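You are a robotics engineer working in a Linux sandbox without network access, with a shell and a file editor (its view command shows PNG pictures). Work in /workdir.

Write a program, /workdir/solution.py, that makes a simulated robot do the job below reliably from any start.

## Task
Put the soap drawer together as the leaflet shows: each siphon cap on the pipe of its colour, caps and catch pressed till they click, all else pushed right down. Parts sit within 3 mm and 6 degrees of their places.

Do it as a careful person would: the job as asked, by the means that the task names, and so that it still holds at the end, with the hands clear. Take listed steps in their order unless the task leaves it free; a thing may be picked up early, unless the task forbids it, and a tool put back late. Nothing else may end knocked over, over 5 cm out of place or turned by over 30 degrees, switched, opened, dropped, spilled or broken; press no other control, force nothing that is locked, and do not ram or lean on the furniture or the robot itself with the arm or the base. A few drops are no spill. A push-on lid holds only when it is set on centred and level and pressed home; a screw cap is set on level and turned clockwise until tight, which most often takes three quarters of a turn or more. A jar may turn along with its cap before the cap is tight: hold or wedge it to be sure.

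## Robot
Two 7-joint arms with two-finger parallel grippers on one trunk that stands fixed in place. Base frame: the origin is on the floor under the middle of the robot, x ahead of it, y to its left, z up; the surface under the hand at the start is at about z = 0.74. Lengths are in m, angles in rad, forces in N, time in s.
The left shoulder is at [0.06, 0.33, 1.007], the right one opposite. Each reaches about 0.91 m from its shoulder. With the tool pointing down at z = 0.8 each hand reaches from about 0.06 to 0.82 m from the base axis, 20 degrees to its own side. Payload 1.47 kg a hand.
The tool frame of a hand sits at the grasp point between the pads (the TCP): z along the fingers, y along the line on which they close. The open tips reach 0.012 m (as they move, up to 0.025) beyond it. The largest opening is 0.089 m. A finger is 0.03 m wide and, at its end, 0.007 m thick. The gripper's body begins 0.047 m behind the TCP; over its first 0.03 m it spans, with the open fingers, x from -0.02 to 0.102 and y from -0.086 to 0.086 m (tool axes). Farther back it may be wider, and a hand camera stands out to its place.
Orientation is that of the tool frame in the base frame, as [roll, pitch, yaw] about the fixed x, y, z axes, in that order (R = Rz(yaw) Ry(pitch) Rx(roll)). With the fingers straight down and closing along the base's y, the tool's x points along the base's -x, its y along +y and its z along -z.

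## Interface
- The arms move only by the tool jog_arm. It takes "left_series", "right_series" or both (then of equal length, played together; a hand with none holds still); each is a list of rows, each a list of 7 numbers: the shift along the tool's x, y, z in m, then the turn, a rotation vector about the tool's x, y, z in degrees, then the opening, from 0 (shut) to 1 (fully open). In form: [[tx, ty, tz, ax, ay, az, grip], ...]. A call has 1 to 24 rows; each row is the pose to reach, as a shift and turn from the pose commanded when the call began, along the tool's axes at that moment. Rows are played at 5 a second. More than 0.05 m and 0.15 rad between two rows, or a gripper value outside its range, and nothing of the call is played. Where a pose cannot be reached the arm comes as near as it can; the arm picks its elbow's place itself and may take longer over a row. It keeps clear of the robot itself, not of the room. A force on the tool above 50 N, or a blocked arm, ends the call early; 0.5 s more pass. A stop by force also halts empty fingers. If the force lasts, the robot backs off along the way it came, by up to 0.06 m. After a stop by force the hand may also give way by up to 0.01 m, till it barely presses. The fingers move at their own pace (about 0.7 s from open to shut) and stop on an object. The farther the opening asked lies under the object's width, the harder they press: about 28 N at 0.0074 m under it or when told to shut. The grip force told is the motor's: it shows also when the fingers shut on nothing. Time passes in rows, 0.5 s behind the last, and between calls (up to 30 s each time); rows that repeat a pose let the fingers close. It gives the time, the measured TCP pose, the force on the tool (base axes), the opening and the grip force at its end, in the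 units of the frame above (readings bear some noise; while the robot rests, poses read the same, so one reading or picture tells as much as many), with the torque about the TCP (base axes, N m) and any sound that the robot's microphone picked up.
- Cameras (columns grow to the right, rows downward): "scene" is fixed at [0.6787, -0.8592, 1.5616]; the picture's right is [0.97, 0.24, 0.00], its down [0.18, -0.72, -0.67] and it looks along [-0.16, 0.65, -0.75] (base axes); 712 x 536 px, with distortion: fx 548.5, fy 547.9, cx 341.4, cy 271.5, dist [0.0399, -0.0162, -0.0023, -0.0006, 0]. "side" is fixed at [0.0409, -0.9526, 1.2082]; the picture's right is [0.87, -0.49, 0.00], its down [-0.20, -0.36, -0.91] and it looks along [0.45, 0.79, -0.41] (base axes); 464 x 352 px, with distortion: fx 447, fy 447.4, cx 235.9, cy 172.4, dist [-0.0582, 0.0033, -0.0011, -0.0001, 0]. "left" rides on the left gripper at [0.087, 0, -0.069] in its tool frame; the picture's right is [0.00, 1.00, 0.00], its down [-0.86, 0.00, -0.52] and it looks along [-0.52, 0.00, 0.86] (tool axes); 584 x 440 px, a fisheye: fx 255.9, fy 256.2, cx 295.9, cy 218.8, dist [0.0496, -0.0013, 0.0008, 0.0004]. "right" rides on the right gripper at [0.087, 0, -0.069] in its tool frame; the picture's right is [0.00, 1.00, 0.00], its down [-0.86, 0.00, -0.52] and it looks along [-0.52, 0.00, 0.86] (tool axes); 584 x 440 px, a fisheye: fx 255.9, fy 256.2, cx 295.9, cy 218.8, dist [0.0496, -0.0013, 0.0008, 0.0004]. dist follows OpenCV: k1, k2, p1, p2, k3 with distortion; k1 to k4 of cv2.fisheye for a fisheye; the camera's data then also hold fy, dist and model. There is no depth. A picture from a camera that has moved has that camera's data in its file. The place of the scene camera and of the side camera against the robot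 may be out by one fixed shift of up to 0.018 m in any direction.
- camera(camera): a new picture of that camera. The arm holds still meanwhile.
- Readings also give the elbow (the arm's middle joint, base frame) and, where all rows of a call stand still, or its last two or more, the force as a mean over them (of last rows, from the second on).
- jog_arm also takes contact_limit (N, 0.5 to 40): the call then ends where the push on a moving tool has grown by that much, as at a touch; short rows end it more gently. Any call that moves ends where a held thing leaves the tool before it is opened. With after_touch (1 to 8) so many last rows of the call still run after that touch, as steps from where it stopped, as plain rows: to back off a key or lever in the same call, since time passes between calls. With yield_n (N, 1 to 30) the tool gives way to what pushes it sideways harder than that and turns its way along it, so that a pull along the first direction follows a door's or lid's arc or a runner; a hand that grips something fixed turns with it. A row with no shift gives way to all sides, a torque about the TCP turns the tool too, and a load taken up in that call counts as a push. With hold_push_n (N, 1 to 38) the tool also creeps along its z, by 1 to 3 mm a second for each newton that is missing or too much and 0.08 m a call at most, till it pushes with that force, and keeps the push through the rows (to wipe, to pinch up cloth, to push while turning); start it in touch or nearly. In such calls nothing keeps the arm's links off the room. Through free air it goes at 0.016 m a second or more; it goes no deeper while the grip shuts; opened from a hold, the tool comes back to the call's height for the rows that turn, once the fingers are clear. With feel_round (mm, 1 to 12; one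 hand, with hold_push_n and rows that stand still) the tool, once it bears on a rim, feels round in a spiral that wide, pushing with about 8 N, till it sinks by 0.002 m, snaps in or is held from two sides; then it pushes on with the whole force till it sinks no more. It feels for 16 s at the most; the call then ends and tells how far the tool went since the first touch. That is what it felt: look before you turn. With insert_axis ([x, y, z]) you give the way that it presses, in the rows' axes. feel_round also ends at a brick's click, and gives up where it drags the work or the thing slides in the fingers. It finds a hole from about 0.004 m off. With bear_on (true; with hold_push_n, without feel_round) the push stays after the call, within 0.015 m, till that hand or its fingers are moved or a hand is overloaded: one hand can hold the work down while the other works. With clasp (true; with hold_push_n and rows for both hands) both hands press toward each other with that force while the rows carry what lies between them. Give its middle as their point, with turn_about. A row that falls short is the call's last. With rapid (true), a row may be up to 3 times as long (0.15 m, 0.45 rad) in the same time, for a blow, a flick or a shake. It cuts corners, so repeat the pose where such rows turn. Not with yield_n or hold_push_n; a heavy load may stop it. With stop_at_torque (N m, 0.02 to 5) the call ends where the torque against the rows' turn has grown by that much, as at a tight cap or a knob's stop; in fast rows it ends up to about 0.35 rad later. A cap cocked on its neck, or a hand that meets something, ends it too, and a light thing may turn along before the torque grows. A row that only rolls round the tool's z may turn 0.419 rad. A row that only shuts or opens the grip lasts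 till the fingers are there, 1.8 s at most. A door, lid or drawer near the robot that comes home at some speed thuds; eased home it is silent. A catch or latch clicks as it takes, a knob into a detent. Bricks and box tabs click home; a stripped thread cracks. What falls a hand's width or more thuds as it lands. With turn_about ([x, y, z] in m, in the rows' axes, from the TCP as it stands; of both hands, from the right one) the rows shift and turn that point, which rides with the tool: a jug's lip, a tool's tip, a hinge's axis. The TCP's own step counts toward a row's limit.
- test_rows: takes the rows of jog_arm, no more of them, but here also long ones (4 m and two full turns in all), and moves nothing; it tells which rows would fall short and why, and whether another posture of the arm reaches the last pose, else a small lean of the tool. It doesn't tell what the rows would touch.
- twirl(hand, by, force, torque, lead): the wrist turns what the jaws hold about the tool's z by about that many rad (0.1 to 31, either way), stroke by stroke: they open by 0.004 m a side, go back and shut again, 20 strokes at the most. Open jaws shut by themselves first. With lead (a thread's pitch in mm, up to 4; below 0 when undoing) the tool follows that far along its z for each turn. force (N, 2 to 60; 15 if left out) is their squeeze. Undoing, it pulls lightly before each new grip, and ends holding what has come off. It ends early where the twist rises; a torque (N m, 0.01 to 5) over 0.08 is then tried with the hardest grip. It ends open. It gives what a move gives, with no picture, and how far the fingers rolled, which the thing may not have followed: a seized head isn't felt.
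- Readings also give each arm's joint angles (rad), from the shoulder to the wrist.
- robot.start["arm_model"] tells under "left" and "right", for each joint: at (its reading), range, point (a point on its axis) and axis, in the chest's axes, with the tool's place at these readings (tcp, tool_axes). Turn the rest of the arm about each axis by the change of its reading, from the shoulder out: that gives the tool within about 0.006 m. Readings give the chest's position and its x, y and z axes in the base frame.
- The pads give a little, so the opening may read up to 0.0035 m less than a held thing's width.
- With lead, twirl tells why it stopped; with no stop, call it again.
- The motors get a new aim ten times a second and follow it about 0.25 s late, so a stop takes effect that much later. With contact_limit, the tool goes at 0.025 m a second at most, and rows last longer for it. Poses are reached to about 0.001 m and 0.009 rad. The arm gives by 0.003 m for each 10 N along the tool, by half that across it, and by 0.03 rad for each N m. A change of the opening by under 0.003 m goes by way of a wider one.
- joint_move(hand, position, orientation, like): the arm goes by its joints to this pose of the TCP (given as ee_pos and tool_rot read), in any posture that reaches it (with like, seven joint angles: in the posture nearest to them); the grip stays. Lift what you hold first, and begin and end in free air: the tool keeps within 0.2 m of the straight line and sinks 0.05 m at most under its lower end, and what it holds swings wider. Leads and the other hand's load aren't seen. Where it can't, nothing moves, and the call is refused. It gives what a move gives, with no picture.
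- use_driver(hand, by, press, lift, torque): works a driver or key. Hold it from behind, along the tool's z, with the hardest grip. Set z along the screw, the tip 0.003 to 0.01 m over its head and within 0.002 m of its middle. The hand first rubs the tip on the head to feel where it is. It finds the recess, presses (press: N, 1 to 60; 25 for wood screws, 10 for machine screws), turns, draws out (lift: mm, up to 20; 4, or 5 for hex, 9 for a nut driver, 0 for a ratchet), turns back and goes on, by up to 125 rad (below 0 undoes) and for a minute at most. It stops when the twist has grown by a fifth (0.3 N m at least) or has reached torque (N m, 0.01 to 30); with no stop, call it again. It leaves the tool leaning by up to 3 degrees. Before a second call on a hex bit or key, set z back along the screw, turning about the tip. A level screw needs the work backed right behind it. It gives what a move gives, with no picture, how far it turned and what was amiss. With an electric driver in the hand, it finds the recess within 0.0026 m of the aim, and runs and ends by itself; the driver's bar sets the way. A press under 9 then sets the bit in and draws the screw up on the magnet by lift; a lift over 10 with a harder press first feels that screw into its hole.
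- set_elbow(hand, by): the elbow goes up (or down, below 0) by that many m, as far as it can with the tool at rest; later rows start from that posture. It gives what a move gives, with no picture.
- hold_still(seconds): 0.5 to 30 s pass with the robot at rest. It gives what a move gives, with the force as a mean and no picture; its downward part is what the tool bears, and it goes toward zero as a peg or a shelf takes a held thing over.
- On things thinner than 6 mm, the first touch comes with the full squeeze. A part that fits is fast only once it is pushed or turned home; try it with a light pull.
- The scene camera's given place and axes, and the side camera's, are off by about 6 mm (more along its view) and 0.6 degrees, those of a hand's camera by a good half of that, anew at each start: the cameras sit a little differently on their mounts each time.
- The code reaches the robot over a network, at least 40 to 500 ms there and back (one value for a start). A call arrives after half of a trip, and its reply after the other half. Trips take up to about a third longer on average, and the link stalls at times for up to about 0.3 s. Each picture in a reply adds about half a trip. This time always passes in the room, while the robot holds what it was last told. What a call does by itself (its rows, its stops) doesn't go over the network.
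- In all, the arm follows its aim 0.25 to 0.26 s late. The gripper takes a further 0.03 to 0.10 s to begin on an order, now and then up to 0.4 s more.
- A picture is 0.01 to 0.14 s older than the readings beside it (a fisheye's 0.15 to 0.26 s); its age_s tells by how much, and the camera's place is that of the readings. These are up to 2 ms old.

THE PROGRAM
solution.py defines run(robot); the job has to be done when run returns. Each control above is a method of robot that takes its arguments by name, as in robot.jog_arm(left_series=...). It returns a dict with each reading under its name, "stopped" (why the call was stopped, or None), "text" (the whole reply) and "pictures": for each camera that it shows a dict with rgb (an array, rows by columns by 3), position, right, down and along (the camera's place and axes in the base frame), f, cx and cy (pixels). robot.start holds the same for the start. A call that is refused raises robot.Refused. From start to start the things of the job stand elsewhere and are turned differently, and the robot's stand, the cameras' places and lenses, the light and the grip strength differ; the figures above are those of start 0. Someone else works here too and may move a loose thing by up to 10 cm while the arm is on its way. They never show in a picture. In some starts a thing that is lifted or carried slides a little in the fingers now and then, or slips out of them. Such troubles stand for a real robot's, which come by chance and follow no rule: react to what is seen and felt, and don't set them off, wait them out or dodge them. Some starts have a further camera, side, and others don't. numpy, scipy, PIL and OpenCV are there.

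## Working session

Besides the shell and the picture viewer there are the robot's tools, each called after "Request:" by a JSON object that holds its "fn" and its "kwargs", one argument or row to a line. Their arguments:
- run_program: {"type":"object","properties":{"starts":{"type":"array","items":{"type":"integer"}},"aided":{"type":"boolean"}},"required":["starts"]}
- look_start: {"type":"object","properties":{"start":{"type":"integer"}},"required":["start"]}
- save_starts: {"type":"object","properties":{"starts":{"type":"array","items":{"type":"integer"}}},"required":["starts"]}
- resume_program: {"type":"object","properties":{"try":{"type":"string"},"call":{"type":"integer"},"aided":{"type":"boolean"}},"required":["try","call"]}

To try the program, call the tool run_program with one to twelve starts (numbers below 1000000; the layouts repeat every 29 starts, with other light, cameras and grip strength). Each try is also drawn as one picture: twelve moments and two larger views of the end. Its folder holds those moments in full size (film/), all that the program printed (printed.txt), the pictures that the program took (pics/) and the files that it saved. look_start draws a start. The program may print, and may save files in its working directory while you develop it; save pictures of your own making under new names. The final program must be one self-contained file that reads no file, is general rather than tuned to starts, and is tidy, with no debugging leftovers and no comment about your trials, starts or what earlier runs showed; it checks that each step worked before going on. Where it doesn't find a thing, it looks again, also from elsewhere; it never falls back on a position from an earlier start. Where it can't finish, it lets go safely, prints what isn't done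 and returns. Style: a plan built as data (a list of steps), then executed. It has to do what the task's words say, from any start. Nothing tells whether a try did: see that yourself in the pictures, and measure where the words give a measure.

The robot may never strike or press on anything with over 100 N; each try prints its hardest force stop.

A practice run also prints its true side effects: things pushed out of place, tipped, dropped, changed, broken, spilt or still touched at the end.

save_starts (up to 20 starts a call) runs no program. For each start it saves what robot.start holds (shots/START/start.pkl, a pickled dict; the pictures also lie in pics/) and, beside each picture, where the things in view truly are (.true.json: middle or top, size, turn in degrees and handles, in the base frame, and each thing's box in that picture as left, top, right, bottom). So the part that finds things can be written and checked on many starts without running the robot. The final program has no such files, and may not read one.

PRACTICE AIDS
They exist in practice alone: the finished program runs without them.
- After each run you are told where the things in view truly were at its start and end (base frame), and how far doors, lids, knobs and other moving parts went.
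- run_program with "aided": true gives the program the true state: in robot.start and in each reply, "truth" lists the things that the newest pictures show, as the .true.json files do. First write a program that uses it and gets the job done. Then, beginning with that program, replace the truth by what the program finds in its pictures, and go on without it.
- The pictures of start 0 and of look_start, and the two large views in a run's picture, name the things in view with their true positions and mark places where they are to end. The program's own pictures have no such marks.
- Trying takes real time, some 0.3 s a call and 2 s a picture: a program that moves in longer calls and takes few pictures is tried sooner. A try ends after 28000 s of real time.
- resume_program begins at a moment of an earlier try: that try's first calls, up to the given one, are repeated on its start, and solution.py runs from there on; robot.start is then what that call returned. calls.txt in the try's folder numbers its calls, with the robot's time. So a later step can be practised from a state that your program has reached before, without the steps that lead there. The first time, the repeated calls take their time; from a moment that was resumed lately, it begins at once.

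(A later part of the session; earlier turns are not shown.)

```bash
cd /workdir && ls && wc -l src/* && cat build.sh && cat tail.py
```

```text
L
a.py
base.py
build.sh
cal004L.pkl
cal004R.pkl
collect.py
dev.py
e1.py
e2.py
e3.py
e4.py
e5.py
e6.py
e7.py
e8.py
ed.py
exp.py
fd.py
fitheld.py
found58.pkl
found60.pkl
found61.pkl
found63.pkl
found65.pkl
found69.pkl
found70.pkl
found71.pkl
found76.pkl
found79.pkl
found80.pkl
found83.pkl
grid.py
held.py
kin.py
m1.py
m2.py
m3.py
mock.py
o1.txt
o2.txt
par.sh
pics
q1.py
q10.py
q11.py
q12.py
q13.py
q14.py
q15.py
q16.py
q17.py
q18.py
q19.py
q2.py
q20.py
q21.py
q22.py
q23.py
q3.py
q4.py
q5.py
q6.py
q7.py
q8.py
q9.py
r0.pkl
r1.pkl
rp.py
runs
shots
solution.py
src
src_ctx5
src_ctx6
src_ctx8
src_ctx9
start0
t.py
t1.py
t2.py
t3.py
t4.py
t5.py
t6.py
t7.py
t8.py
t9.py
tail.py
v
viz.py
    17 src/00_head.py
   260 src/10_geom.py
   127 src/20_forms.py
   321 src/30_fit.py
   279 src/40_find.py
   197 src/50_arm.py
   217 src/60_cell.py
   202 src/70_look.py
   240 src/80_grasp.py
   173 src/90_act.py
   163 src/95_plan.py
  2196 total
#!/bin/sh
cd /workdir; cat src/[0-9]*.py > solution.py
[ "$1" = dev ] && cat tail.py >> solution.py
python -c "compile(open('solution.py').read(),'s','exec')" && wc -l solution.py


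# ================= dev harness =================
import pickle, time, traceback, sys
LOG=open('log.txt','w'); np.set_printoptions(precision=2,suppress=True,linewidth=200)
NAMES={'soap drawer shell':SHELL,'grey draining rack':RACK,'blue siphon cap':BLUE_CAP,'yellow siphon cap':YELLOW_CAP,'long grey divider':DIVIDER,'short orange divider':ORANGE,'green liquid gate':GREEN,'black powder sieve':SIEVE,'purple gel cup':CUP,'teal softener cover':COVER,'red release catch':CATCH,'white front panel':PANEL}
ST=dict(t=0,n=0,depth=0,cell=None,pic=0,truth={})
def log(*a): print('%4d %5.0f'%(ST['n'],ST['t']),' '*ST['depth'],*a,file=LOG,flush=True)
def brief(x):
    if isinstance(x,Kind): return x.name
    if isinstance(x,Hand): return x.side
    if isinstance(x,Step): return x.kind.name
    if isinstance(x,Stand): return '[%s w%.0f o%.0f t%.0f c%.2f]'%(x.hand.side[0],x.grasp.width*1000,x.opening*1000,np.degrees(np.arccos(min(1,-x.tool[2,2]))),x.cost)
    if isinstance(x,(bool,np.bool_,str,type(None))): return str(x)
    if isinstance(x,float): return '%.4g'%x
    return ''
def fr(F): return '%s r%s'%(np.round(F[:3,3]*1000,1),np.round(np.degrees(turn_of(F[:3,:3])),1))
def traced(name,after=None):
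    f=globals()[name]
    def g(*a,**k):
        log(name,*filter(None,map(brief,a))); ST['depth']+=1
        try: r=f(*a,**k)
        except Trouble as e: log('TROUBLE',e); raise
        finally: ST['depth']-=1
        if after: after(r,*a)
        return r
    globals()[name]=g
def state(c):
    return dict(n=ST['n'],at={k.name:F for k,F in c.at.items()},fitted=[k.name for k in c.fitted],hands={h.side:dict(frame=h.frame,opening=h.opening,joints=h.joints,lens=(h.lens.twist,h.lens.weight,h.lens.cast),camera=h.camera,load=h.load and (h.load.kind.name,h.load.grasp.frame,h.load.grasp.width)) for h in c.hands},ground=c.ground and (c.ground.inland.astype(np.float32),vars(c.ground.back_row)))
INJECT=0.3
def drop(r,k):
    """dev only: lets a carried part fall now and then, to practise the recovery"""
    c=ST['cell']; rng=ST.setdefault('rng',np.random.default_rng(int(abs(r.start['left_ee_pos'][0]+r.start['right_ee_pos'][1])*1e4)))
    for h in c.hands:
        key=h.side+'_series'
        if h.load and not c.other(h).load and key in k and len(k)==1 and len(k[key])>4 and h.load.kind not in ST.setdefault('dropped',[]) and h.load.kind is not SHELL and rng.random()<INJECT:
            ST['dropped'].append(h.load.kind); rows=k[key][:rng.integers(2,len(k[key])+1)]; last=rows[-1][:6]
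            if len(rows)>1: r.jog_arm(**{key:rows}); last=[0.]*6
            r.jog_arm(**{key:[last+[min(1,(h.opening+0.012)/FULL_OPENING)]]*2}); rep=r.jog_arm(**{key:[[0.]*7]*2}); ST['n']+=2
            log('INJECTED DROP',h.load.kind.name,'tool',np.round(np.array(rep[h.side+'_ee_pos'])*1000)); ST['bad']=ST.get('bad',0)-1
            return rep
class Spy:
    def __init__(s,r): s.r=r; s.start=r.start; s.Refused=r.Refused
    def __getattr__(s,name):
        def call(**k):
            rep=drop(s.r,k) if INJECT and name=='jog_arm' else None
            rep=rep or getattr(s.r,name)(**k); ST['n']+=1; ST['t']=rep.get('time',ST['t'])
            for t in rep.get('truth') or []:
                if t['name'] in NAMES: ST['truth'][NAMES[t['name']]]=t
            odd={q:v for q,v in rep.items() if q not in s.start and q not in ('truth','every row is in reach') and 'mean' not in q and 'joints allow' not in q and q!='taken' and 'stopped in' not in q}
            if (rep['stopped'] and 'as much as was asked' not in rep['stopped'] or odd) and name!='test_rows': log('~',name,str(rep['stopped'])[:120],str(odd)[:120])
            if name=='test_rows' and odd: log('~ short',str(odd)[:140])
            if name=='camera':
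                ST['pic']+=1; pickle.dump((rep['pictures'][k['camera']],k['camera'],state(ST['cell']),rep.get('truth')),open('p%03d.pkl'%ST['pic'],'wb'))
            return rep
        return call
_picture=picture
def picture(cell,hand):
    v=_picture(cell,hand); v.tag='%s%d'%(hand.side[0],ST['pic']); return v
_refit=refit
def refit(cell,kind,views,frame):
    f=_refit(cell,kind,views,frame); k=0; frames=[frame]; t=ST['truth'].get(kind)
    log('refit',kind.name,','.join(v.tag for v in views),'%.2f'%f.score,'alt%d'%k*bool(k),'d',np.round((f.frame-frames[k])[:3,3]*1000,1),'%.1fdeg'%np.degrees(gap(f.frame,frames[k])[1]),*(['err',np.round(1000*(carry(f.frame,kind.shape.middle)-t['centre']))] if t else [])); return f
_adjust=adjust
def adjust(fits,*a,**k):
    r=_adjust(fits,*a,**k); ST.setdefault('scores',[]).append(round(float(fits[0].score),2)); return r
_gauge=regauge
def regauge(cell,hand,views,*a):
    ST['scores']=[]; r=_gauge(cell,hand,views,*a); t=ST['truth'].get(hand.load.kind)
    log('gauge',','.join(v.tag for v in views),'%.2f'%r.score,ST['scores'][:6],max(ST['scores']),fr(inverse(hand.frame)@r.frame@hand.load.grasp.frame),*(['err',np.round(1000*(carry(r.frame,r.shape.middle)-t['centre']))] if t else [])); return r
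_search=search
def search(cell,kind,*a,**k):
    ST['searching']=1; f=_search(cell,kind,*a,**k); ST['searching']=0; t=ST['truth'].get(kind)
    if f is None or f.score<0.3 or kind is DIVIDER or len(a)>1 or (t and np.linalg.norm(carry(f.frame,kind.shape.middle)-t['centre'])>0.005): log('search',kind.name,f and ('%.2f'%f.score,fr(f.frame)),t and t['centre'])
    return f
_feel=Hand.feel
def feel(h,target,limit,*a):
    r=_feel(h,target,limit,*a); log('feel',limit,r,'left',np.round((h.frame-target)[:3,3]*1000,1),'F',h.force,*(['z%.1f'%((h.held()[2,3]-TABLE)*1000)] if h.load else [])); return r
Hand.feel=feel
_open=Hand.set_opening
def set_opening(h,o): _open(h,o); log('opening %.1f -> %.1f'%(o*1000,h.opening*1000),'F',h.force)
Hand.set_opening=set_opening
for n in ('take_stock','locate','seize','put_down','hand_over','slide','press','unwind','survey','stand_clear','regroup','set_aside'): traced(n)
traced('insert',lambda r,*a: log('clicked',r))
traced('inspect',lambda r,c,s: log('=> seen',bool(r),'off',fr(inverse(c.at[SHELL]@s.place)@c.at[s.kind]),np.array(misplacement(c,s))*[1000,1000,57.3]))
traced('carry_out',lambda r,c,s: log('==== DONE' if r else '==== FAILED',s[0].kind.name))
_Cell=Cell
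def Cell(r): ST['cell']=_Cell(r); return ST['cell']
_run=run
def print(*a,_p=print,**k):
    if k: return _p(*a,**k)
    log('PRINT',*a); ST['bad']=ST.get('bad',0)+1
    if ST['bad']>=MAXBAD : raise RuntimeError('abort')
MAXBAD=6
_co=carry_out
def carry_out(c,steps):
    ST['bad']=0
    try: return _co(c,steps) or True
    except RuntimeError: log('ABORT STEP',steps[0].kind.name); ST['bad']=0; ST['aborts']=ST.get('aborts',0)+1
    stand_clear(c); return ST['aborts']<3
_push=Hand.push
_rwr=right_way_round
def right_way_round(kind,fit):
    r=_rwr(kind,fit)
    if r is not fit and not ST.get('searching'): log('FLIP',kind.name,'%.2f -> %.2f'%(fit.score,r.score))
    return r
def push(h,f,*a,**k):
    _push(h,f,*a,**k); log('push',f,k or '','F',h.force,'tool',np.round(h.frame[:3,3]*1000,1),*(['z%.1f'%((h.held()[2,3]-TABLE)*1000)] if h.load else []))
Hand.push=push
def run(robot):
    pickle.dump(dict(robot.start),open('start.pkl','wb'))
    try: _run(Spy(robot))
    except RuntimeError: log('ABORT')
    except Exception: log(traceback.format_exc()); sys.stdout.write(traceback.format_exc()[-300:])
    pickle.dump(state(ST['cell']),open('end.pkl','wb')); log('cpu',time.process_time())
```

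```bash
cd /workdir && cat src/90_act* src/95_plan*
```

```text
# ---------------------------------------------------------------- handling things

HOVER = 0.064
DISTRUST = 0.4  # added to the cost of a grasp each time that it fails
TOUCH, DRAG, PUSHES = 5.0, 14.0, (10.0, 15.0, 21.0, 28.0)


def draw_back(hand, distance=BACK_OFF):
    hand.follow(glide(hand.frame, backed(hand.frame, distance), 0.006))


def lift(hand, height):
    hand.follow(glide(hand.frame, shifted(hand.frame, height * Z), 0.009))


def seize(cell, kind, stand, views, squarely=True):
    """Comes up to a thing, makes sure by one more look that it is still there, and shuts the fingers on it."""
    hand, giver, before = stand.hand, cell.holder(kind), cell.where(kind)
    hand.asked = stand.opening
    stand.grasp.cost += DISTRUST
    travel(cell, hand, backed(stand.tool, BACK_OFF), aside=not giver)
    view = picture(cell, hand)
    alone = measured(cell, kind, [view])
    if alone is None:
        raise Trouble(f"the {kind.name} is no longer where it was seen")
    moved = np.linalg.norm(carry(alone.frame - before, kind.shape.middle)) > 0.006
    if moved or not remeasure(cell, kind, [view] + views):
        cell.note(kind, alone.frame)
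    thing = cell.where(kind) @ inverse(before) @ stand.thing
    if kind.fold > 2:
        thing[:3, :3] = turn(swing_between(stand.thing[:3, 2], thing[:3, 2])) @ stand.thing[:3, :3]
    tool = thing @ stand.grasp.frame
    if gap(tool, stand.tool)[0] > 0.005 or gap(tool, stand.tool)[1] > 0.12:
        raise Trouble(f"the {kind.name} has moved")
    hand.trim(backed(tool, 0.03), 0.0007)
    if hand.feel(tool, TOUCH) or gap(hand.frame, tool)[0] < 0.003:
        hand.trim(tool, 0.0007)
        hand.set_opening(0)
        width = stand.grasp.width if squarely else hand.opening
        if max(SHUT, width - 0.005) < hand.opening < width + 0.003:
            hand.load = Load(kind, Grasp(inverse(thing) @ hand.frame, width), doubtful=not squarely)
            stand.grasp.cost -= DISTRUST
            return
        hand.set_opening(stand.opening)
    draw_back(hand)
    raise Trouble(f"the fingers did not get hold of the {kind.name}")


def take(cell, kind, pick, views, squarely=True):
    seize(cell, kind, pick, views, squarely)
    lift(pick.hand, 0.04)


def let_go(cell, hand, opening):
    cell.release(hand)
    hand.set_opening(opening)
    draw_back(hand)


def put_down(cell, place):
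    hand = place.hand
    travel(cell, hand, shifted(place.tool, 0.04 * Z))
    hand.feel(shifted(place.tool, -0.006 * Z), TOUCH / 2, 0.002)
    let_go(cell, hand, max(place.opening, hand.opening + 0.004))


def watch(cell, hand):
    """Pictures of a held thing, by its own hand's camera and, each time from somewhere new, by the other's."""
    own = picture(cell, hand)
    other = look_at(cell, [cell.other(hand)], hand.load.kind, hand.held(), 0.2, [own, *cell.watched[-2:]])
    cell.watched += [other] * bool(other)
    return [own] + [other] * bool(other)


def hand_over(cell, giver, taker):
    """Passes a thing on in the air, once the pictures show that it is held as was thought."""
    kind, grasp = giver.load.kind, giver.load.grasp
    travel(cell, giver, taker.thing @ grasp.frame)
    views = watch(cell, giver) + watch(cell, giver)[1:]
    if not remeasure(cell, kind, views, turned=True):
        giver.load.doubtful = True
        raise Trouble(f"the {kind.name} was not seen in the hand")
    if gap(grasp.frame, giver.load.grasp.frame)[1] > 0.15 or gap(grasp.frame, giver.load.grasp.frame)[0] > 0.02:
        return
    seize(cell, kind, Stand(taker.hand, taker.grasp, giver.held(), taker.opening), views[1:])
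    let_go(cell, giver, grasp.width + 0.012)
    park(cell, giver)
    cell.watched.clear()


def slide(cell, kind, pick, tool):
    """Slides a thing over the table by as much as the tool's frame lies from the pick."""
    seize(cell, kind, pick, [], squarely=False)
    pick.hand.feel(shifted(pick.hand.frame, (tool - pick.tool)[:3, 3]), DRAG, 0.005)
    let_go(cell, pick.hand, pick.opening)
    locate(cell, kind)


def push_home(hand, step, height):
    """Pushes harder and harder until the part clicks, or is down by the given measure of its height."""
    for force in PUSHES if step.clicks else PUSHES[:2]:
        hand.push(force)
        if hand.clicked if step.clicks else height() < 0.001:
            break
    hand.push(1.0, 5)


def insert(cell, step, place):
    """Lines a held part up over its place, feels it in and pushes it home; true if it clicked."""
    hand, seat = place.hand, inverse(cell.at[SHELL]) @ place.thing

    def aim(height):
        return cell.at[SHELL] @ pose(height * Z) @ seat @ hand.load.grasp.frame

    def height():
        return hand.held()[2, 3] - TABLE - seat[2, 3]

    travel(cell, hand, aim(HOVER - seat[2, 3]))
    hand.clicked = False
    for attempt in range(3):
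        if not relate(cell, step.kind, watch(cell, hand)) and attempt < 2:
            continue
        if gap(aim(0), place.tool)[0] > 0.012 or gap(aim(0), place.tool)[1] > 0.1:
            return False
        hand.trim(aim(height()), 0.001)
        if hand.feel(aim(step.entry + 0.003), TOUCH):
            hand.trim(aim(step.entry + 0.003), 0.0003, step.lever)
            hand.feel(aim(-0.002), TOUCH, 0.002)
        if abs(height() - step.entry) < 0.005:
            hand.push(PUSHES[0], 2, feel_round=3)
        if height() < step.entry - 0.005:
            push_home(hand, step, height)
            reached = cell.at[SHELL] @ pose(max(0.0, height()) * Z) @ seat
            let_go(cell, hand, place.opening)
            cell.note(step.kind, reached)
            return hand.clicked
        lift(hand, max(0.006, HOVER - seat[2, 3] - height()))
    hand.load.doubtful = True
    raise Trouble(f"the {step.kind.name} would not go in")


def press(cell, step):
    """Presses a part home with the shut fingers; true if it clicked or was felt to be right down."""
    goal, above = cell.at[SHELL] @ step.place, max(0.0, misplacement(cell, step)[1])
    stand = next(iter(all_stands(cell, step.kind, goal, grasps_of(step.kind, True), (0,))), None)
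    if stand is None:
        raise Trouble(f"no hand gets at the {step.kind.name} to press it")
    hand = stand.hand
    hand.asked, hand.clicked = 0.0, False

    def height():
        return hand.frame[2, 3] - stand.tool[2, 3]

    travel(cell, hand, shifted(stand.tool, (above + 0.03) * Z))
    hand.trim(shifted(stand.tool, (above + 0.008) * Z), 0.0007)
    if not hand.feel(shifted(stand.tool, -0.005 * Z), TOUCH, 0.002):
        push_home(hand, step, height)
    down = abs(height()) < 0.0013
    lift(hand, 0.04)
    return hand.clicked or down


def misplacement(cell, step):
    return step.kind.difference(cell.at[step.kind], cell.at[SHELL] @ step.place)


def inspect(cell, step):
    """Looks at a part in the shell from two sides, and at the shell; gives the views if they show the part there."""
    views, hands = [], nearest_hands(cell, cell.at[step.kind][:3, 3])
    for kind, distance in ((step.kind, 0.17), (step.kind, 0.17), (SHELL, 0.22))[:3 if step.kind is PANEL else 2]:
        views += filter(None, [look_at(cell, hands, kind, cell.at[kind], distance, views)])
    return relate(cell, step.kind, views) and views

# ---------------------------------------------------------------- the plan

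@dataclass
class Step:
    """A part, its place in the shell's frame, how far above that it first meets its guides, and whether it clicks."""
    kind: Kind
    place: np.ndarray
    entry: float
    clicks: bool = False

    @property
    def lever(self):
        return np.linalg.norm(self.kind.shape.corners[:, :2], axis=1).max().clip(0.03, 0.06)


def at(x, y, z, degrees=0):
    return standing(x / 1000, y / 1000, z / 1000, np.radians(degrees))


PLAN = [
    Step(BLUE_CAP, at(41, -28, 12), entry=0.022, clicks=True),
    Step(YELLOW_CAP, at(41, 60, 12), entry=0.022, clicks=True),
    Step(DIVIDER, at(5, 0, 4), entry=0.048),
    Step(ORANGE, at(40.75, 0, 4, 90), entry=0.048),
    Step(GREEN, at(-35.75, 45.3, 4, 90), entry=0.048),
    Step(SIEVE, at(-35.75, 73.2, 4), entry=0.048),
    Step(CUP, at(-36, -40, 4.5), entry=0.0065),
    Step(COVER, at(40.75, -51, 40), entry=0.012),
    Step(CATCH, at(41, 113.6, 24), entry=0.016, clicks=True),
    Step(PANEL, at(0, -112, 0.5), entry=0.0515),
]


def steady_rests(kind):
    """The ways of resting in which a thing can be left on the table."""
    return rests_of(kind, 1.5)[0 if kind.stands else 1:]


def best_way(cell, step, picks):
    """The plainest way on for a part: its name, the pick that it begins with, and the stand that it leads to."""
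    kind, goal = step.kind, cell.at[SHELL] @ step.place
    direct = best_carry(cell, kind, picks, goal)
    ways = (("carry", lambda: direct and (kind.stands or direct[1].cost < 1.0) and direct),
            ("put down", lambda: kind.stands and best_stopover(cell, kind, picks, rests_of(kind)[:1], goal)),
            ("hand over", lambda: best_handover(cell, kind, picks, goal)),
            ("carry", lambda: direct),
            ("put down", lambda: best_stopover(cell, kind, picks, steady_rests(kind))))
    return next(((name, *pair) for name, way in ways if (pair := way())), (None, None, None))


def holding(hand):
    return [Stand(hand, hand.load.grasp, hand.held(), hand.opening)]


def fetch(cell, steps, views):
    """Picks a part up; where it or its place is hard to reach, it or the shell is slid nearer first."""
    step, kind = steps[0], steps[0].kind
    picks = picks_of(cell, kind, cell.at[kind])
    pair = best_carry(cell, kind, picks, cell.at[SHELL] @ step.place)
    if not pair or pair[1].cost > 0.6:
        if move := (ease(cell, step, cell.at[SHELL]) < 0 or step is steps[-1]) and shell_slide(cell, steps):
            return slide(cell, SHELL, *move)
        if move := (not picks or picks[0].cost > 1.2 and not kind.stands) and nearer_slide(cell, kind, picks):
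            return slide(cell, kind, *move)
    if pick := best_way(cell, step, picks)[1]:
        return take(cell, kind, pick, views)
    rough = all_stands(cell, kind, cell.at[kind], rough_grasps_of(kind, cell.at[kind]), (0.012, 0.006, 0.003))
    if not rough:
        raise Trouble(f"no hand can get hold of the {kind.name}")
    return take(cell, kind, rough[0], views, squarely=False)


def set_aside(cell, hand):
    """Sets a held thing down on free table: steadily if that can be, else as it hangs from the fingers."""
    kind, tool = hand.load.kind, pose(rotation=DOWN)
    hanging = pose(Z * (TABLE + 0.002 - outfit(hand).at(tool).lowest())) @ tool @ inverse(hand.load.grasp.frame)
    pair = best_stopover(cell, kind, holding(hand), steady_rests(kind)) or best_stopover(cell, kind, holding(hand), [hanging])
    if pair is None:
        raise Trouble(f"there is no room to set the {kind.name} down")
    put_down(cell, pair[1])


def deliver(cell, step, hand):
    """Takes a held part on toward its place; true if it clicked in."""
    way, _, stand = (None,) * 3 if hand.load.doubtful else best_way(cell, step, holding(hand))
    if way == "carry":
        return insert(cell, step, stand)
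    if way == "hand over":
        hand_over(cell, hand, stand)
    elif way == "put down":
        put_down(cell, stand)
    else:
        set_aside(cell, hand)
    return False


def regroup(cell):
    """After a trouble: takes empty hands up out of the work, and makes sure of the shell."""
    for hand in cell.hands:
        if not hand.load and hand.boxes().lowest() < SAFE_HEIGHT:
            lift(hand, SAFE_HEIGHT + 0.005 - hand.boxes().lowest())
    locate(cell, SHELL)


def is_over_place(cell, step):
    if step.kind not in cell.at:
        return False
    aside, above, angle = misplacement(cell, step)
    return aside < 0.004 and above < step.entry - 0.003 and angle < 0.15


def carry_out(cell, steps):
    """Works at the first of the steps until it is seen, heard or felt to be done; false if that does not come about."""
    step, home, presses, troubled = steps[0], False, 0, False
    cell.watched.clear()
    for _ in range(30):
        try:
            if troubled:
                regroup(cell)
                troubled = False
            if hand := cell.holder(step.kind):
                home, presses = deliver(cell, step, hand), 0
                continue
            views = is_over_place(cell, step) and inspect(cell, step) or locate(cell, step.kind)
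            placed = is_over_place(cell, step)
            if home or placed and misplacement(cell, step)[1] < 0.0018 and (presses or not step.clicks):
                cell.fitted.append(step.kind)
                return True
            if placed and presses < 1 + step.clicks:
                presses += 1
                home = press(cell, step)
            else:
                fetch(cell, steps, views)
        except Trouble as trouble:
            print(f"{step.kind.name}: {trouble}")
            troubled = True
    return False


def stand_clear(cell):
    """Puts down whatever is still held, and takes both hands away."""
    for hand in cell.hands:
        with contextlib.suppress(Trouble):
            if hand.load:
                set_aside(cell, hand)
        with contextlib.suppress(Trouble):
            park(cell, hand)


def run(robot):
    cell, left = Cell(robot), list(PLAN)
    for _ in range(3):
        try:
            take_stock(cell)
        except Trouble as trouble:
            print(trouble)
            continue
        while left and carry_out(cell, left):
            left.pop(0)
        break
    stand_clear(cell)
    print("Not done: " + ", ".join(step.kind.name for step in left) if left else "The drawer is put together.")
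```

```bash
cd /workdir && cat src/00* src/10* src/20*
```

```text
"""Puts the soap drawer together as its leaflet shows, with two arms and their hand cameras.

Every thing on the table is known by its form. Its place is found by fitting that form to the
hand cameras' pictures; grasps, viewpoints and paths are then chosen by reach and clearance.
"""

import contextlib
import copy
import functools
import itertools
from dataclasses import dataclass

import cv2
import numpy as np
from scipy.ndimage import label, map_coordinates, maximum_filter1d, minimum_filter1d
from scipy.spatial import ConvexHull
from scipy.spatial.transform import Rotation

# ---------------------------------------------------------------- geometry

X, Y, Z = np.eye(3)


def unit(v):
    v = np.asarray(v, float)
    return v / (np.linalg.norm(v, axis=-1, keepdims=True) + 1e-12)


def turn(rotvec):
    return cv2.Rodrigues(np.asarray(rotvec, float))[0]


def turn_of(matrix):
    return Rotation.from_matrix(matrix).as_rotvec()


def pose(position=(0, 0, 0), rotation=None):
    frame = np.eye(4)
    frame[:3, 3] = position
    if rotation is not None:
        frame[:3, :3] = rotation
    return frame


def inverse(frame):
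    back = frame[:3, :3].T
    return pose(-back @ frame[:3, 3], back)


def carry(frame, points):
    return np.asarray(points) @ frame[:3, :3].T + frame[:3, 3]


def shifted(frame, shift):
    return pose(frame[:3, 3] + shift, frame[:3, :3])


def twist(six):
    return pose(six[:3], turn(six[3:]))


def twist_of(frame):
    return np.r_[frame[:3, 3], turn_of(frame[:3, :3])]


def gap(a, b):
    """Distance and angle between two frames."""
    cosine = (np.trace(a[:3, :3].T @ b[:3, :3]) - 1) / 2
    return np.linalg.norm(a[:3, 3] - b[:3, 3]), np.arccos(np.clip(cosine, -1, 1))


def between(a, b, share):
    swing = turn_of(a[:3, :3].T @ b[:3, :3])
    return pose(a[:3, 3] + share * (b[:3, 3] - a[:3, 3]), a[:3, :3] @ turn(share * swing))


def wrapped(angle):
    return (angle + np.pi) % (2 * np.pi) - np.pi


def swing_between(one, other):
    """The shortest turn that takes one direction to another."""
    axis = np.cross(one, other)
    return unit(axis + 1e-9 * np.cross(one, X + 0.1 * Y)) * np.arctan2(np.linalg.norm(axis), one @ other)


def roll_between(a, b):
    """The turn about z that is left once a's z has swung onto b's."""
    left = (turn(swing_between(a[:3, 2], b[:3, 2])) @ a[:3, :3]).T @ b[:3, :3]
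    return np.arctan2(left[1, 0], left[0, 0])


def standing(x, y, z, heading):
    return pose((x, y, z), turn(heading * Z))


class Boxes:
    """A set of oriented boxes, for clearance and lines of sight."""

    def __init__(self, middle, axes, half):
        self.middle, self.axes, self.half = middle, axes, half

    @staticmethod
    def spanning(spans):
        spans = np.asarray(spans, float).reshape(-1, 3, 2)
        return Boxes(spans.mean(2), np.tile(np.eye(3), (len(spans), 1, 1)),
                     np.abs(spans[:, :, 1] - spans[:, :, 0]) / 2)

    @staticmethod
    def joined(sets):
        sets = list(sets) or [Boxes.spanning([])]
        return Boxes(*(np.concatenate([getattr(s, key) for s in sets])
                       for key in ("middle", "axes", "half")))

    def at(self, frame):
        return Boxes(carry(frame, self.middle), frame[:3, :3] @ self.axes, self.half)

    def grown(self, by):
        return Boxes(self.middle, self.axes, self.half + by)

    def lowest(self):
        return (self.middle[:, 2] - (np.abs(self.axes[:, 2]) * self.half).sum(1)).min()

    def clearance(self, other, far=0.03):
        """Least gap to the other set by separating axes, at most `far`; below 0 they overlap."""
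        apart = other.middle[None] - self.middle[:, None]
        mine = np.einsum("aij,aj->ai", np.abs(self.axes), self.half)
        theirs = np.einsum("aij,aj->ai", np.abs(other.axes), other.half)
        a, b = np.nonzero((np.abs(apart) < mine[:, None] + theirs[None] + far).all(2))
        if not len(a):
            return far
        u, v = self.axes[a].transpose(0, 2, 1), other.axes[b].transpose(0, 2, 1)
        crossed = np.cross(u[:, :, None], v[:, None]).reshape(-1, 9, 3)
        lines = unit(np.concatenate([u, v, crossed + 1e-7 * u[:, :1]], 1))
        reach = np.abs(lines @ apart[a, b][:, :, None])
        reach -= np.abs(lines @ self.axes[a]) @ self.half[a][:, :, None]
        reach -= np.abs(lines @ other.axes[b]) @ other.half[b][:, :, None]
        return min(far, reach.max(1).min())

    def hold(self, points):
        """Which points lie in a box."""
        return (np.abs((points - self.middle[:, None]) @ self.axes) < self.half[:, None]).all(2).any(0)

    def hide(self, eye, points):
        """Which points lie behind a box as seen from the eye."""
        start = np.einsum("bi,bij->jb", eye - self.middle, self.axes).astype(np.float32)[..., None]
        way = (self.axes.transpose(2, 0, 1) @ (points - eye).T).astype(np.float32) + np.float32(1e-12)
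        middle, spread = -start / way, self.half.T.astype(np.float32)[..., None] / np.abs(way)
        enter, leave = (middle - spread).max(0), (middle + spread).min(0)
        return ((enter < leave) & (enter > 0) & (enter < 1)).any(0)


class Prism:
    """A convex outline drawn out along one axis (given in mm)."""

    def __init__(self, outline, axis, low, high, colour=None, drawn=True):
        flat = np.asarray(outline, float) / 1000
        if cv2.contourArea((flat * 1000).astype(np.float32), True) < 0:
            flat = flat[::-1]
        along = np.eye(3)[axis]
        ring = flat @ np.roll(np.eye(3), -axis - 1, 0)[:2]
        low, high = sorted((low / 1000, high / 1000))
        sides = unit(np.cross(np.roll(ring, -1, 0) - ring, along))
        self.colour, self.drawn = colour, drawn
        self.corners = np.concatenate([ring + low * along, ring + high * along])
        self.normals = np.concatenate([sides, [-along, along]])
        self.offsets = np.r_[(sides * ring).sum(1), -low, high]
        self.edges = []
        for k, (here, ahead) in enumerate(zip(ring, np.roll(ring, -1, 0))):
            self.edges += [(here + low * along, ahead + low * along, sides[k], -along),
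                           (here + high * along, ahead + high * along, sides[k], along),
                           (here + low * along, here + high * along, sides[k], sides[k - 1])]

    def holds(self, points):
        return (points @ self.normals.T < self.offsets).all(1)

    def filling(self):
        """Points some 3 mm apart all through it."""
        lines = [np.linspace(low, high, 2 * int((high - low) / 0.003) + 3)[1::2]
                 for low, high in zip(self.corners.min(0), self.corners.max(0))]
        points = np.stack(np.meshgrid(*lines), -1).reshape(-1, 3)
        return points[self.holds(points)]

    def hides(self, eye, points):
        room = self.offsets - self.normals @ eye
        closing = (points - eye) @ self.normals.T
        closing[np.abs(closing) < 1e-12] = 1e-12
        crossing = room / closing
        enter = np.where(closing < 0, crossing, 0).max(1)
        return enter < np.where(closing > 0, crossing, 1).min(1).clip(max=1)


def block(x, y, z, **more):
    return Prism([(x[0], y[0]), (x[1], y[0]), (x[1], y[1]), (x[0], y[1])], 2, *z, **more)


def rounded(x, y, radius, steps=3):
    """The outline of a rectangle with round corners."""
    centres = [(x[1] - radius, y[1] - radius), (x[0] + radius, y[1] - radius),
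               (x[0] + radius, y[0] + radius), (x[1] - radius, y[0] + radius)]
    return [(cx + radius * np.cos(a), cy + radius * np.sin(a))
            for k, (cx, cy) in enumerate(centres)
            for a in (k + np.arange(steps + 1) / steps) * np.pi / 2]


def drum(centre, radius, z, **more):
    angles = np.arange(24) * np.pi / 12
    return Prism(np.add(centre, radius * np.c_[np.cos(angles), np.sin(angles)]), 2, *z, **more)


def plate(length, height, chamfer):
    """The outline of an upright plate whose lower corners are cut off."""
    return [(-length / 2, height), (-length / 2, chamfer), (chamfer - length / 2, 0),
            (length / 2 - chamfer, 0), (length / 2, chamfer), (length / 2, height)]


@dataclass
class Mark:
    """Tells the face that looks one way from its opposite: some points of it (mm) are darker than some plain ones."""
    facing: np.ndarray
    dark: list
    plain: list
    weight: float


class Shape:
    """A thing's form: its prisms, points along its outer edges, and boxes round the prisms."""

    def __init__(self, colour, prisms, spacing=3.0, mark=None):
        self.colour, self.prisms, self.mark = colour, prisms, mark
        self.corners = np.concatenate([p.corners for p in prisms])
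        self.boxes = Boxes.spanning([np.c_[p.corners.min(0), p.corners.max(0)] for p in prisms])
        self.middle = (self.corners.min(0) + self.corners.max(0)) / 2
        size = np.ptp(self.corners, axis=0)
        self.lengthwise = np.eye(3)[size.argmax()] * (size.max() > 2.5 * np.median(size))
        rows, colours = [], []
        for prism in (p for p in prisms if p.drawn):
            for start, end, one, other in prism.edges:
                count = max(1, round(np.linalg.norm(end - start) * 1000 / spacing))
                for share in (np.arange(count) + 0.5) / count:
                    rows.append((start + share * (end - start), unit(end - start), one, other))
                    colours.append(prism.colour or colour)
        points, tangents, ones, others = np.array(rows).transpose(1, 0, 2)
        free = np.ones(len(points), bool)
        outward, sideways = unit(ones + others), unit(ones - others)
        for step in (outward, sideways, -sideways):
            for prism in prisms:
                free &= ~prism.holds(points + 2e-4 * step + 2e-5 * outward)
        self.points, self.tangents = points[free], tangents[free]
        self.ones, self.others, self.outward = ones[free], others[free], outward[free]
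        self.colours = np.array(colours)[free]
        self.sharp = (self.ones * self.others).sum(1) < 0.5
        self.filling = np.concatenate([prism.filling() for prism in prisms])

    def footings(self):
        """The outward normals of the planes on which it can rest without help."""
        planes, centre = np.unique(ConvexHull(self.corners).equations.round(6), axis=0), self.filling.mean(0)
        feet = centre - (planes[:, :3] @ centre + planes[:, 3])[:, None] * planes[:, :3]
        return planes[(feet @ planes[:, :3].T + planes[:, 3]).max(1) < 1e-5, :3]

    def footed(self, rotation):
        """The turn nearest to the given one in which it rests without help."""
        down = self.footings[(self.footings @ rotation[2]).argmin()]
        return turn(swing_between(rotation @ down, -Z)) @ rotation

    def edges_from(self, eye):
        """The edge points in sight from the eye, and which of them lie on an outline."""
        sight = eye - self.points
        one, other = (self.ones * sight).sum(1) > 0, (self.others * sight).sum(1) > 0
        outline = one != other
        seen = np.nonzero(outline | (one & other & self.sharp))[0]
        probes = self.points[seen] + 4e-4 * self.outward[seen]
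        hidden = np.zeros(len(seen), bool)
        for prism in self.prisms:
            hidden |= prism.hides(eye, probes)
        return seen[~hidden], outline[seen[~hidden]]

# ---------------------------------------------------------------- the things (sizes in mm)

TABLE = 0.74
TABLE_TINT = np.array([0.86, 1.0, 1.07])
WORK_AREA = ((0.2, 1.06), (-0.72, 0.66))
HUES = {"red": (359, 10, 0.55), "orange": (21, 11, 0.5), "yellow": (48, 14, 0.5), "green": (112, 30, 0.24),
        "teal": (168, 14, 0.22), "blue": (221, 13, 0.42), "purple": (277, 25, 0.4)}


def span(half, middle=0.0):
    return middle - half, middle + half


def collar(x, y, z, wall):
    """Four walls round the opening x by y."""
    wide, long = (x[0] - wall[0], x[1] + wall[0]), (y[0] - wall[1], y[1] + wall[1])
    return [block((wide[0], x[0]), long, z), block((x[1], wide[1]), long, z),
            block(wide, (long[0], y[0]), z), block(wide, (y[1], long[1]), z)]


@dataclass(frozen=True)
class Pinch:
    """Two faces that the pads can take: their axis and distance, points midway between them, and how far
    past such a point the finger tips may go. With no width it is a spot to press with the shut fingers."""
    axis: int
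    width: float
    points: tuple
    depths: tuple = (0,)


@dataclass(eq=False)
class Kind:
    """A thing's form and pinches, how many turns about its upright are alike, the axes about which half a turn
    leaves it looking much the same, and whether it stands."""
    name: str
    shape: Shape
    pinches: tuple = ()
    fold: int = 1
    half_turns: tuple = ()
    stands: bool = True

    def alike(self, frame):
        return [frame @ standing(0, 0, 0, 2 * np.pi * k / self.fold) for k in range(self.fold)]

    def difference(self, frame, goal):
        """How far the thing in a frame is beside a goal, how far above it, and by how much it is turned."""
        off, angle = carry(frame - goal, self.shape.middle), min(gap(same, goal)[1] for same in self.alike(frame))
        if self.fold > 2:
            angle = np.linalg.norm(swing_between(frame[:3, 2], goal[:3, 2]))
        return np.linalg.norm(off[:2]), off[2], angle


def press_spots(*points):
    return Pinch(0, 0, points), Pinch(1, 0, points)


def cap(colour):
    return Kind(f"{colour} cap", Shape(colour, [drum((0, 0), 10, (0, 27.7)), drum((0, 0), 12, (27.7, 31.6))], 2),
                (Pinch(0, 24, ((0, 0, 29.6),), (12, 8)), Pinch(0, 20, ((0, 0, 8),), (6,)),
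                 Pinch(0, 0, ((0, 0, 31.6),))), fold=12)


def short_plate(name, colour, length, height):
    top, aside = height - 9, length / 2 - 10
    return Kind(name, Shape(colour, [Prism(plate(length, height, 4), 0, -1.5, 1.5)], 2),
                (Pinch(0, 3, ((0, 0, top), (0, 8, top), (0, aside, top), (0, aside, 9)), (8, 4)),
                 Pinch(2, height, ((0, 0, height / 2), (0, aside - 4, height / 2)), (6, 0.5)),
                 Pinch(1, length, ((0, 0, 12),), (6, 0.5)), *press_spots((0, 0, height))),
                fold=2, half_turns=(X,), stands=False)


SHELL = Kind("shell", Shape("white", [
    *collar(span(75.1), span(102.1), (0, 52), (2.8, 2.8)), block(span(83.8), (-104.9, -102.1), (0, 52)),
    *collar(span(8.5, 41), (110, 117.3), (14, 40), (6.3, 3.7)), block(span(14.8, 41), (105, 107), (14, 40)),
    *collar(span(23.5, -36), span(30.5, -40), (3, 11), (3, 3)),
    block((78, 82.1), (-85, 105), (27, 31)), block((-82.1, -78), (-85, 105), (27, 31)),
    drum((41, -28), 10.5, (3, 12), colour="blue"), drum((41, -28), 5.7, (3, 31.4)),
    drum((41, 60), 10.5, (3, 12), colour="yellow"), drum((41, 60), 5.7, (3, 31.4)),
    block(span(77.5), span(104.5), (0, 3.5), drawn=False),
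    block(span(6, 5), (96, 102), (3, 51), drawn=False), block(span(6, 5), (-102, -96), (3, 51), drawn=False),
    block((69, 75), span(6), (3, 51), drawn=False), block((-75, -69), span(6, 45.3), (3, 51), drawn=False)]),
    (Pinch(0, 3, tuple((x, y, 45) for y in (20, -25, -60, 75) for x in (-76.5, 76.5)), (8,)),
     Pinch(1, 3, tuple((x, y, 45) for x in (-20, -40, 35) for y in (-103.5, 103.5)), (8,))))
RACK = Kind("rack", Shape("white", [
    block(span(85), span(125), (0, 8)), *collar(span(8.6, -34), span(3.6, 80), (8, 24), (5.4, 5.9)),
    *(block(span(2.5, x), span(12, y), (8, 24)) for x in (50.5, 60.5) for y in (-72, 72)),
    *(block(span(20, -34), span(2.5, y), (8, 24)) for y in (-90, -80, -10, 0))]))
BLUE_CAP, YELLOW_CAP = cap("blue"), cap("yellow")
DIVIDER = Kind("long grey divider", Shape("white", [
    Prism(plate(202, 48, 4), 0, -1.5, 1.5),
    *(block((1.5, 7.5), span(1.5, y), (0, 47)) for y in (-3.5, 3.5)),
    *(block((-7.5, -1.5), span(1.5, y), (0, 47)) for y in (41.8, 48.8))], 2),
    (Pinch(0, 3, tuple((0, y, 39) for y in (22.6, -24, -45, 70)), (9, 5)),
     Pinch(2, 48, tuple((0, y, 24) for y in sorted(range(-80, 81, 20), key=abs)), (9, 6, 4.5, 3, 2)),
     Pinch(1, 10, tuple((x, y, z) for z in (24, 12, 36) for x, y in ((4.5, 0), (-4.5, 45.3))), (2.5,)),
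     *press_spots((0, 22, 48), (0, -22, 48))), half_turns=(X, Y, Z), stands=False)
ORANGE = short_plate("orange divider", "orange", 67.7, 47.8)
GREEN = short_plate("green gate", "green", 77.7, 43.8)
SIEVE = Kind("black sieve", Shape("black", [
    block(span(38), span(21.5), (7.8, 11)), block(span(15.2), span(2.3), (11, 40)),
    block((34.5, 38), span(21.5), (0, 8)), block((-38, -34.5), span(21.5), (0, 8))], 2),
    (Pinch(1, 4.6, ((0, 0, 32),), (11, 6)), Pinch(0, 30.4, ((0, 0, 30),), (11,)),
     Pinch(1, 43, ((0, 0, 9.5), (24, 0, 9.5)), (6,)), Pinch(0, 76, ((0, 0, 6),), (4,)), *press_spots((0, 0, 40))), fold=2)
CUP_MOUTH = Mark(Z, [(x, y, 35.7) for x in (-14, 0, 14) for y in (-20, 0, 20)],
                 [(s * x, s * y, 35.7) for s in (-1, 1) for x, y in ((21.6, -15), (21.6, 15), (-10, 28.5), (10, 28.5))], 0.2)
CUP = Kind("purple cup", Shape("purple", [Prism(rounded(span(22.7), span(29.6), 3.6), 2, 0, 35.7)], 2, CUP_MOUTH),
           (Pinch(1, 60, ((0, 0, 29), (0, 0, 18), (0, 0, 7)), (10,)),
            Pinch(0, 46, ((0, 0, 29), (0, 0, 18), (0, 0, 7)), (10,)),
            *press_spots((20, 0, 35.7), (0, 27, 35.7))), fold=2)
COVER = Kind("teal cover", Shape("teal", [
    Prism(rounded(span(37.1), span(51.1), 3.4), 2, 12, 14.9), drum((0, -18), 18, (14.9, 29)),
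    block((30, 32.7), span(45.2), (0, 12)), block((-32.7, -30), span(45.2), (0, 12))], 2),
    (Pinch(1, 36, ((0, -18, 24),), (7, 4)), Pinch(0, 36, ((0, -18, 24),), (7, 4)),
     Pinch(0, 74, ((0, 0, 13.5), (0, 30, 13.5)), (7,)), *press_spots((0, -3, 29))), half_turns=(Z,))
CATCH = Kind("red catch", Shape("red", [
    block(span(14), span(7), (16, 27.6)), block(span(8.1), span(2.7), (0, 16))], 1.5),
    (Pinch(0, 28, ((0, 0, 22), (0, 9.5, 22), (0, -9.5, 22), (0, 13, 22), (0, -13, 22)), (4, 1)),
     Pinch(1, 14.5, ((0, 0, 22), (8, 0, 22)), (5, 2)), Pinch(1, 5.5, ((0, 0, 5), (0, 0, -5)), (5,)),
     *press_spots((0, 3, 27.6), (0, 11, 27.6))), fold=2)
PANEL = Kind("white front panel", Shape("white", [
    Prism(rounded(span(6), (0, 68), 2.5), 0, -90.6, 90.6), block(span(47), (-10.5, -6), (30, 34), drawn=False),
    block((79.3, 90.5), (6, 13.5), (0, 56.5)), block((-90.5, -79.3), (6, 13.5), (0, 56.5))],
    mark=Mark(-Y, [(x, -6, 18) for x in (-30, 0, 30)], [(-60, -6, 18), (60, -6, 18)], 0.4)),
    (Pinch(1, 12, tuple((x, 0, 61) for x in (0, -25, 25)), (7, 5)),
     Pinch(2, 68, tuple((x, 0, 34) for x in (0, -30, 30, -60, 60)), (6, 3)), *press_spots((0, 0, 68))),
    half_turns=(X, Y, Z))
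```

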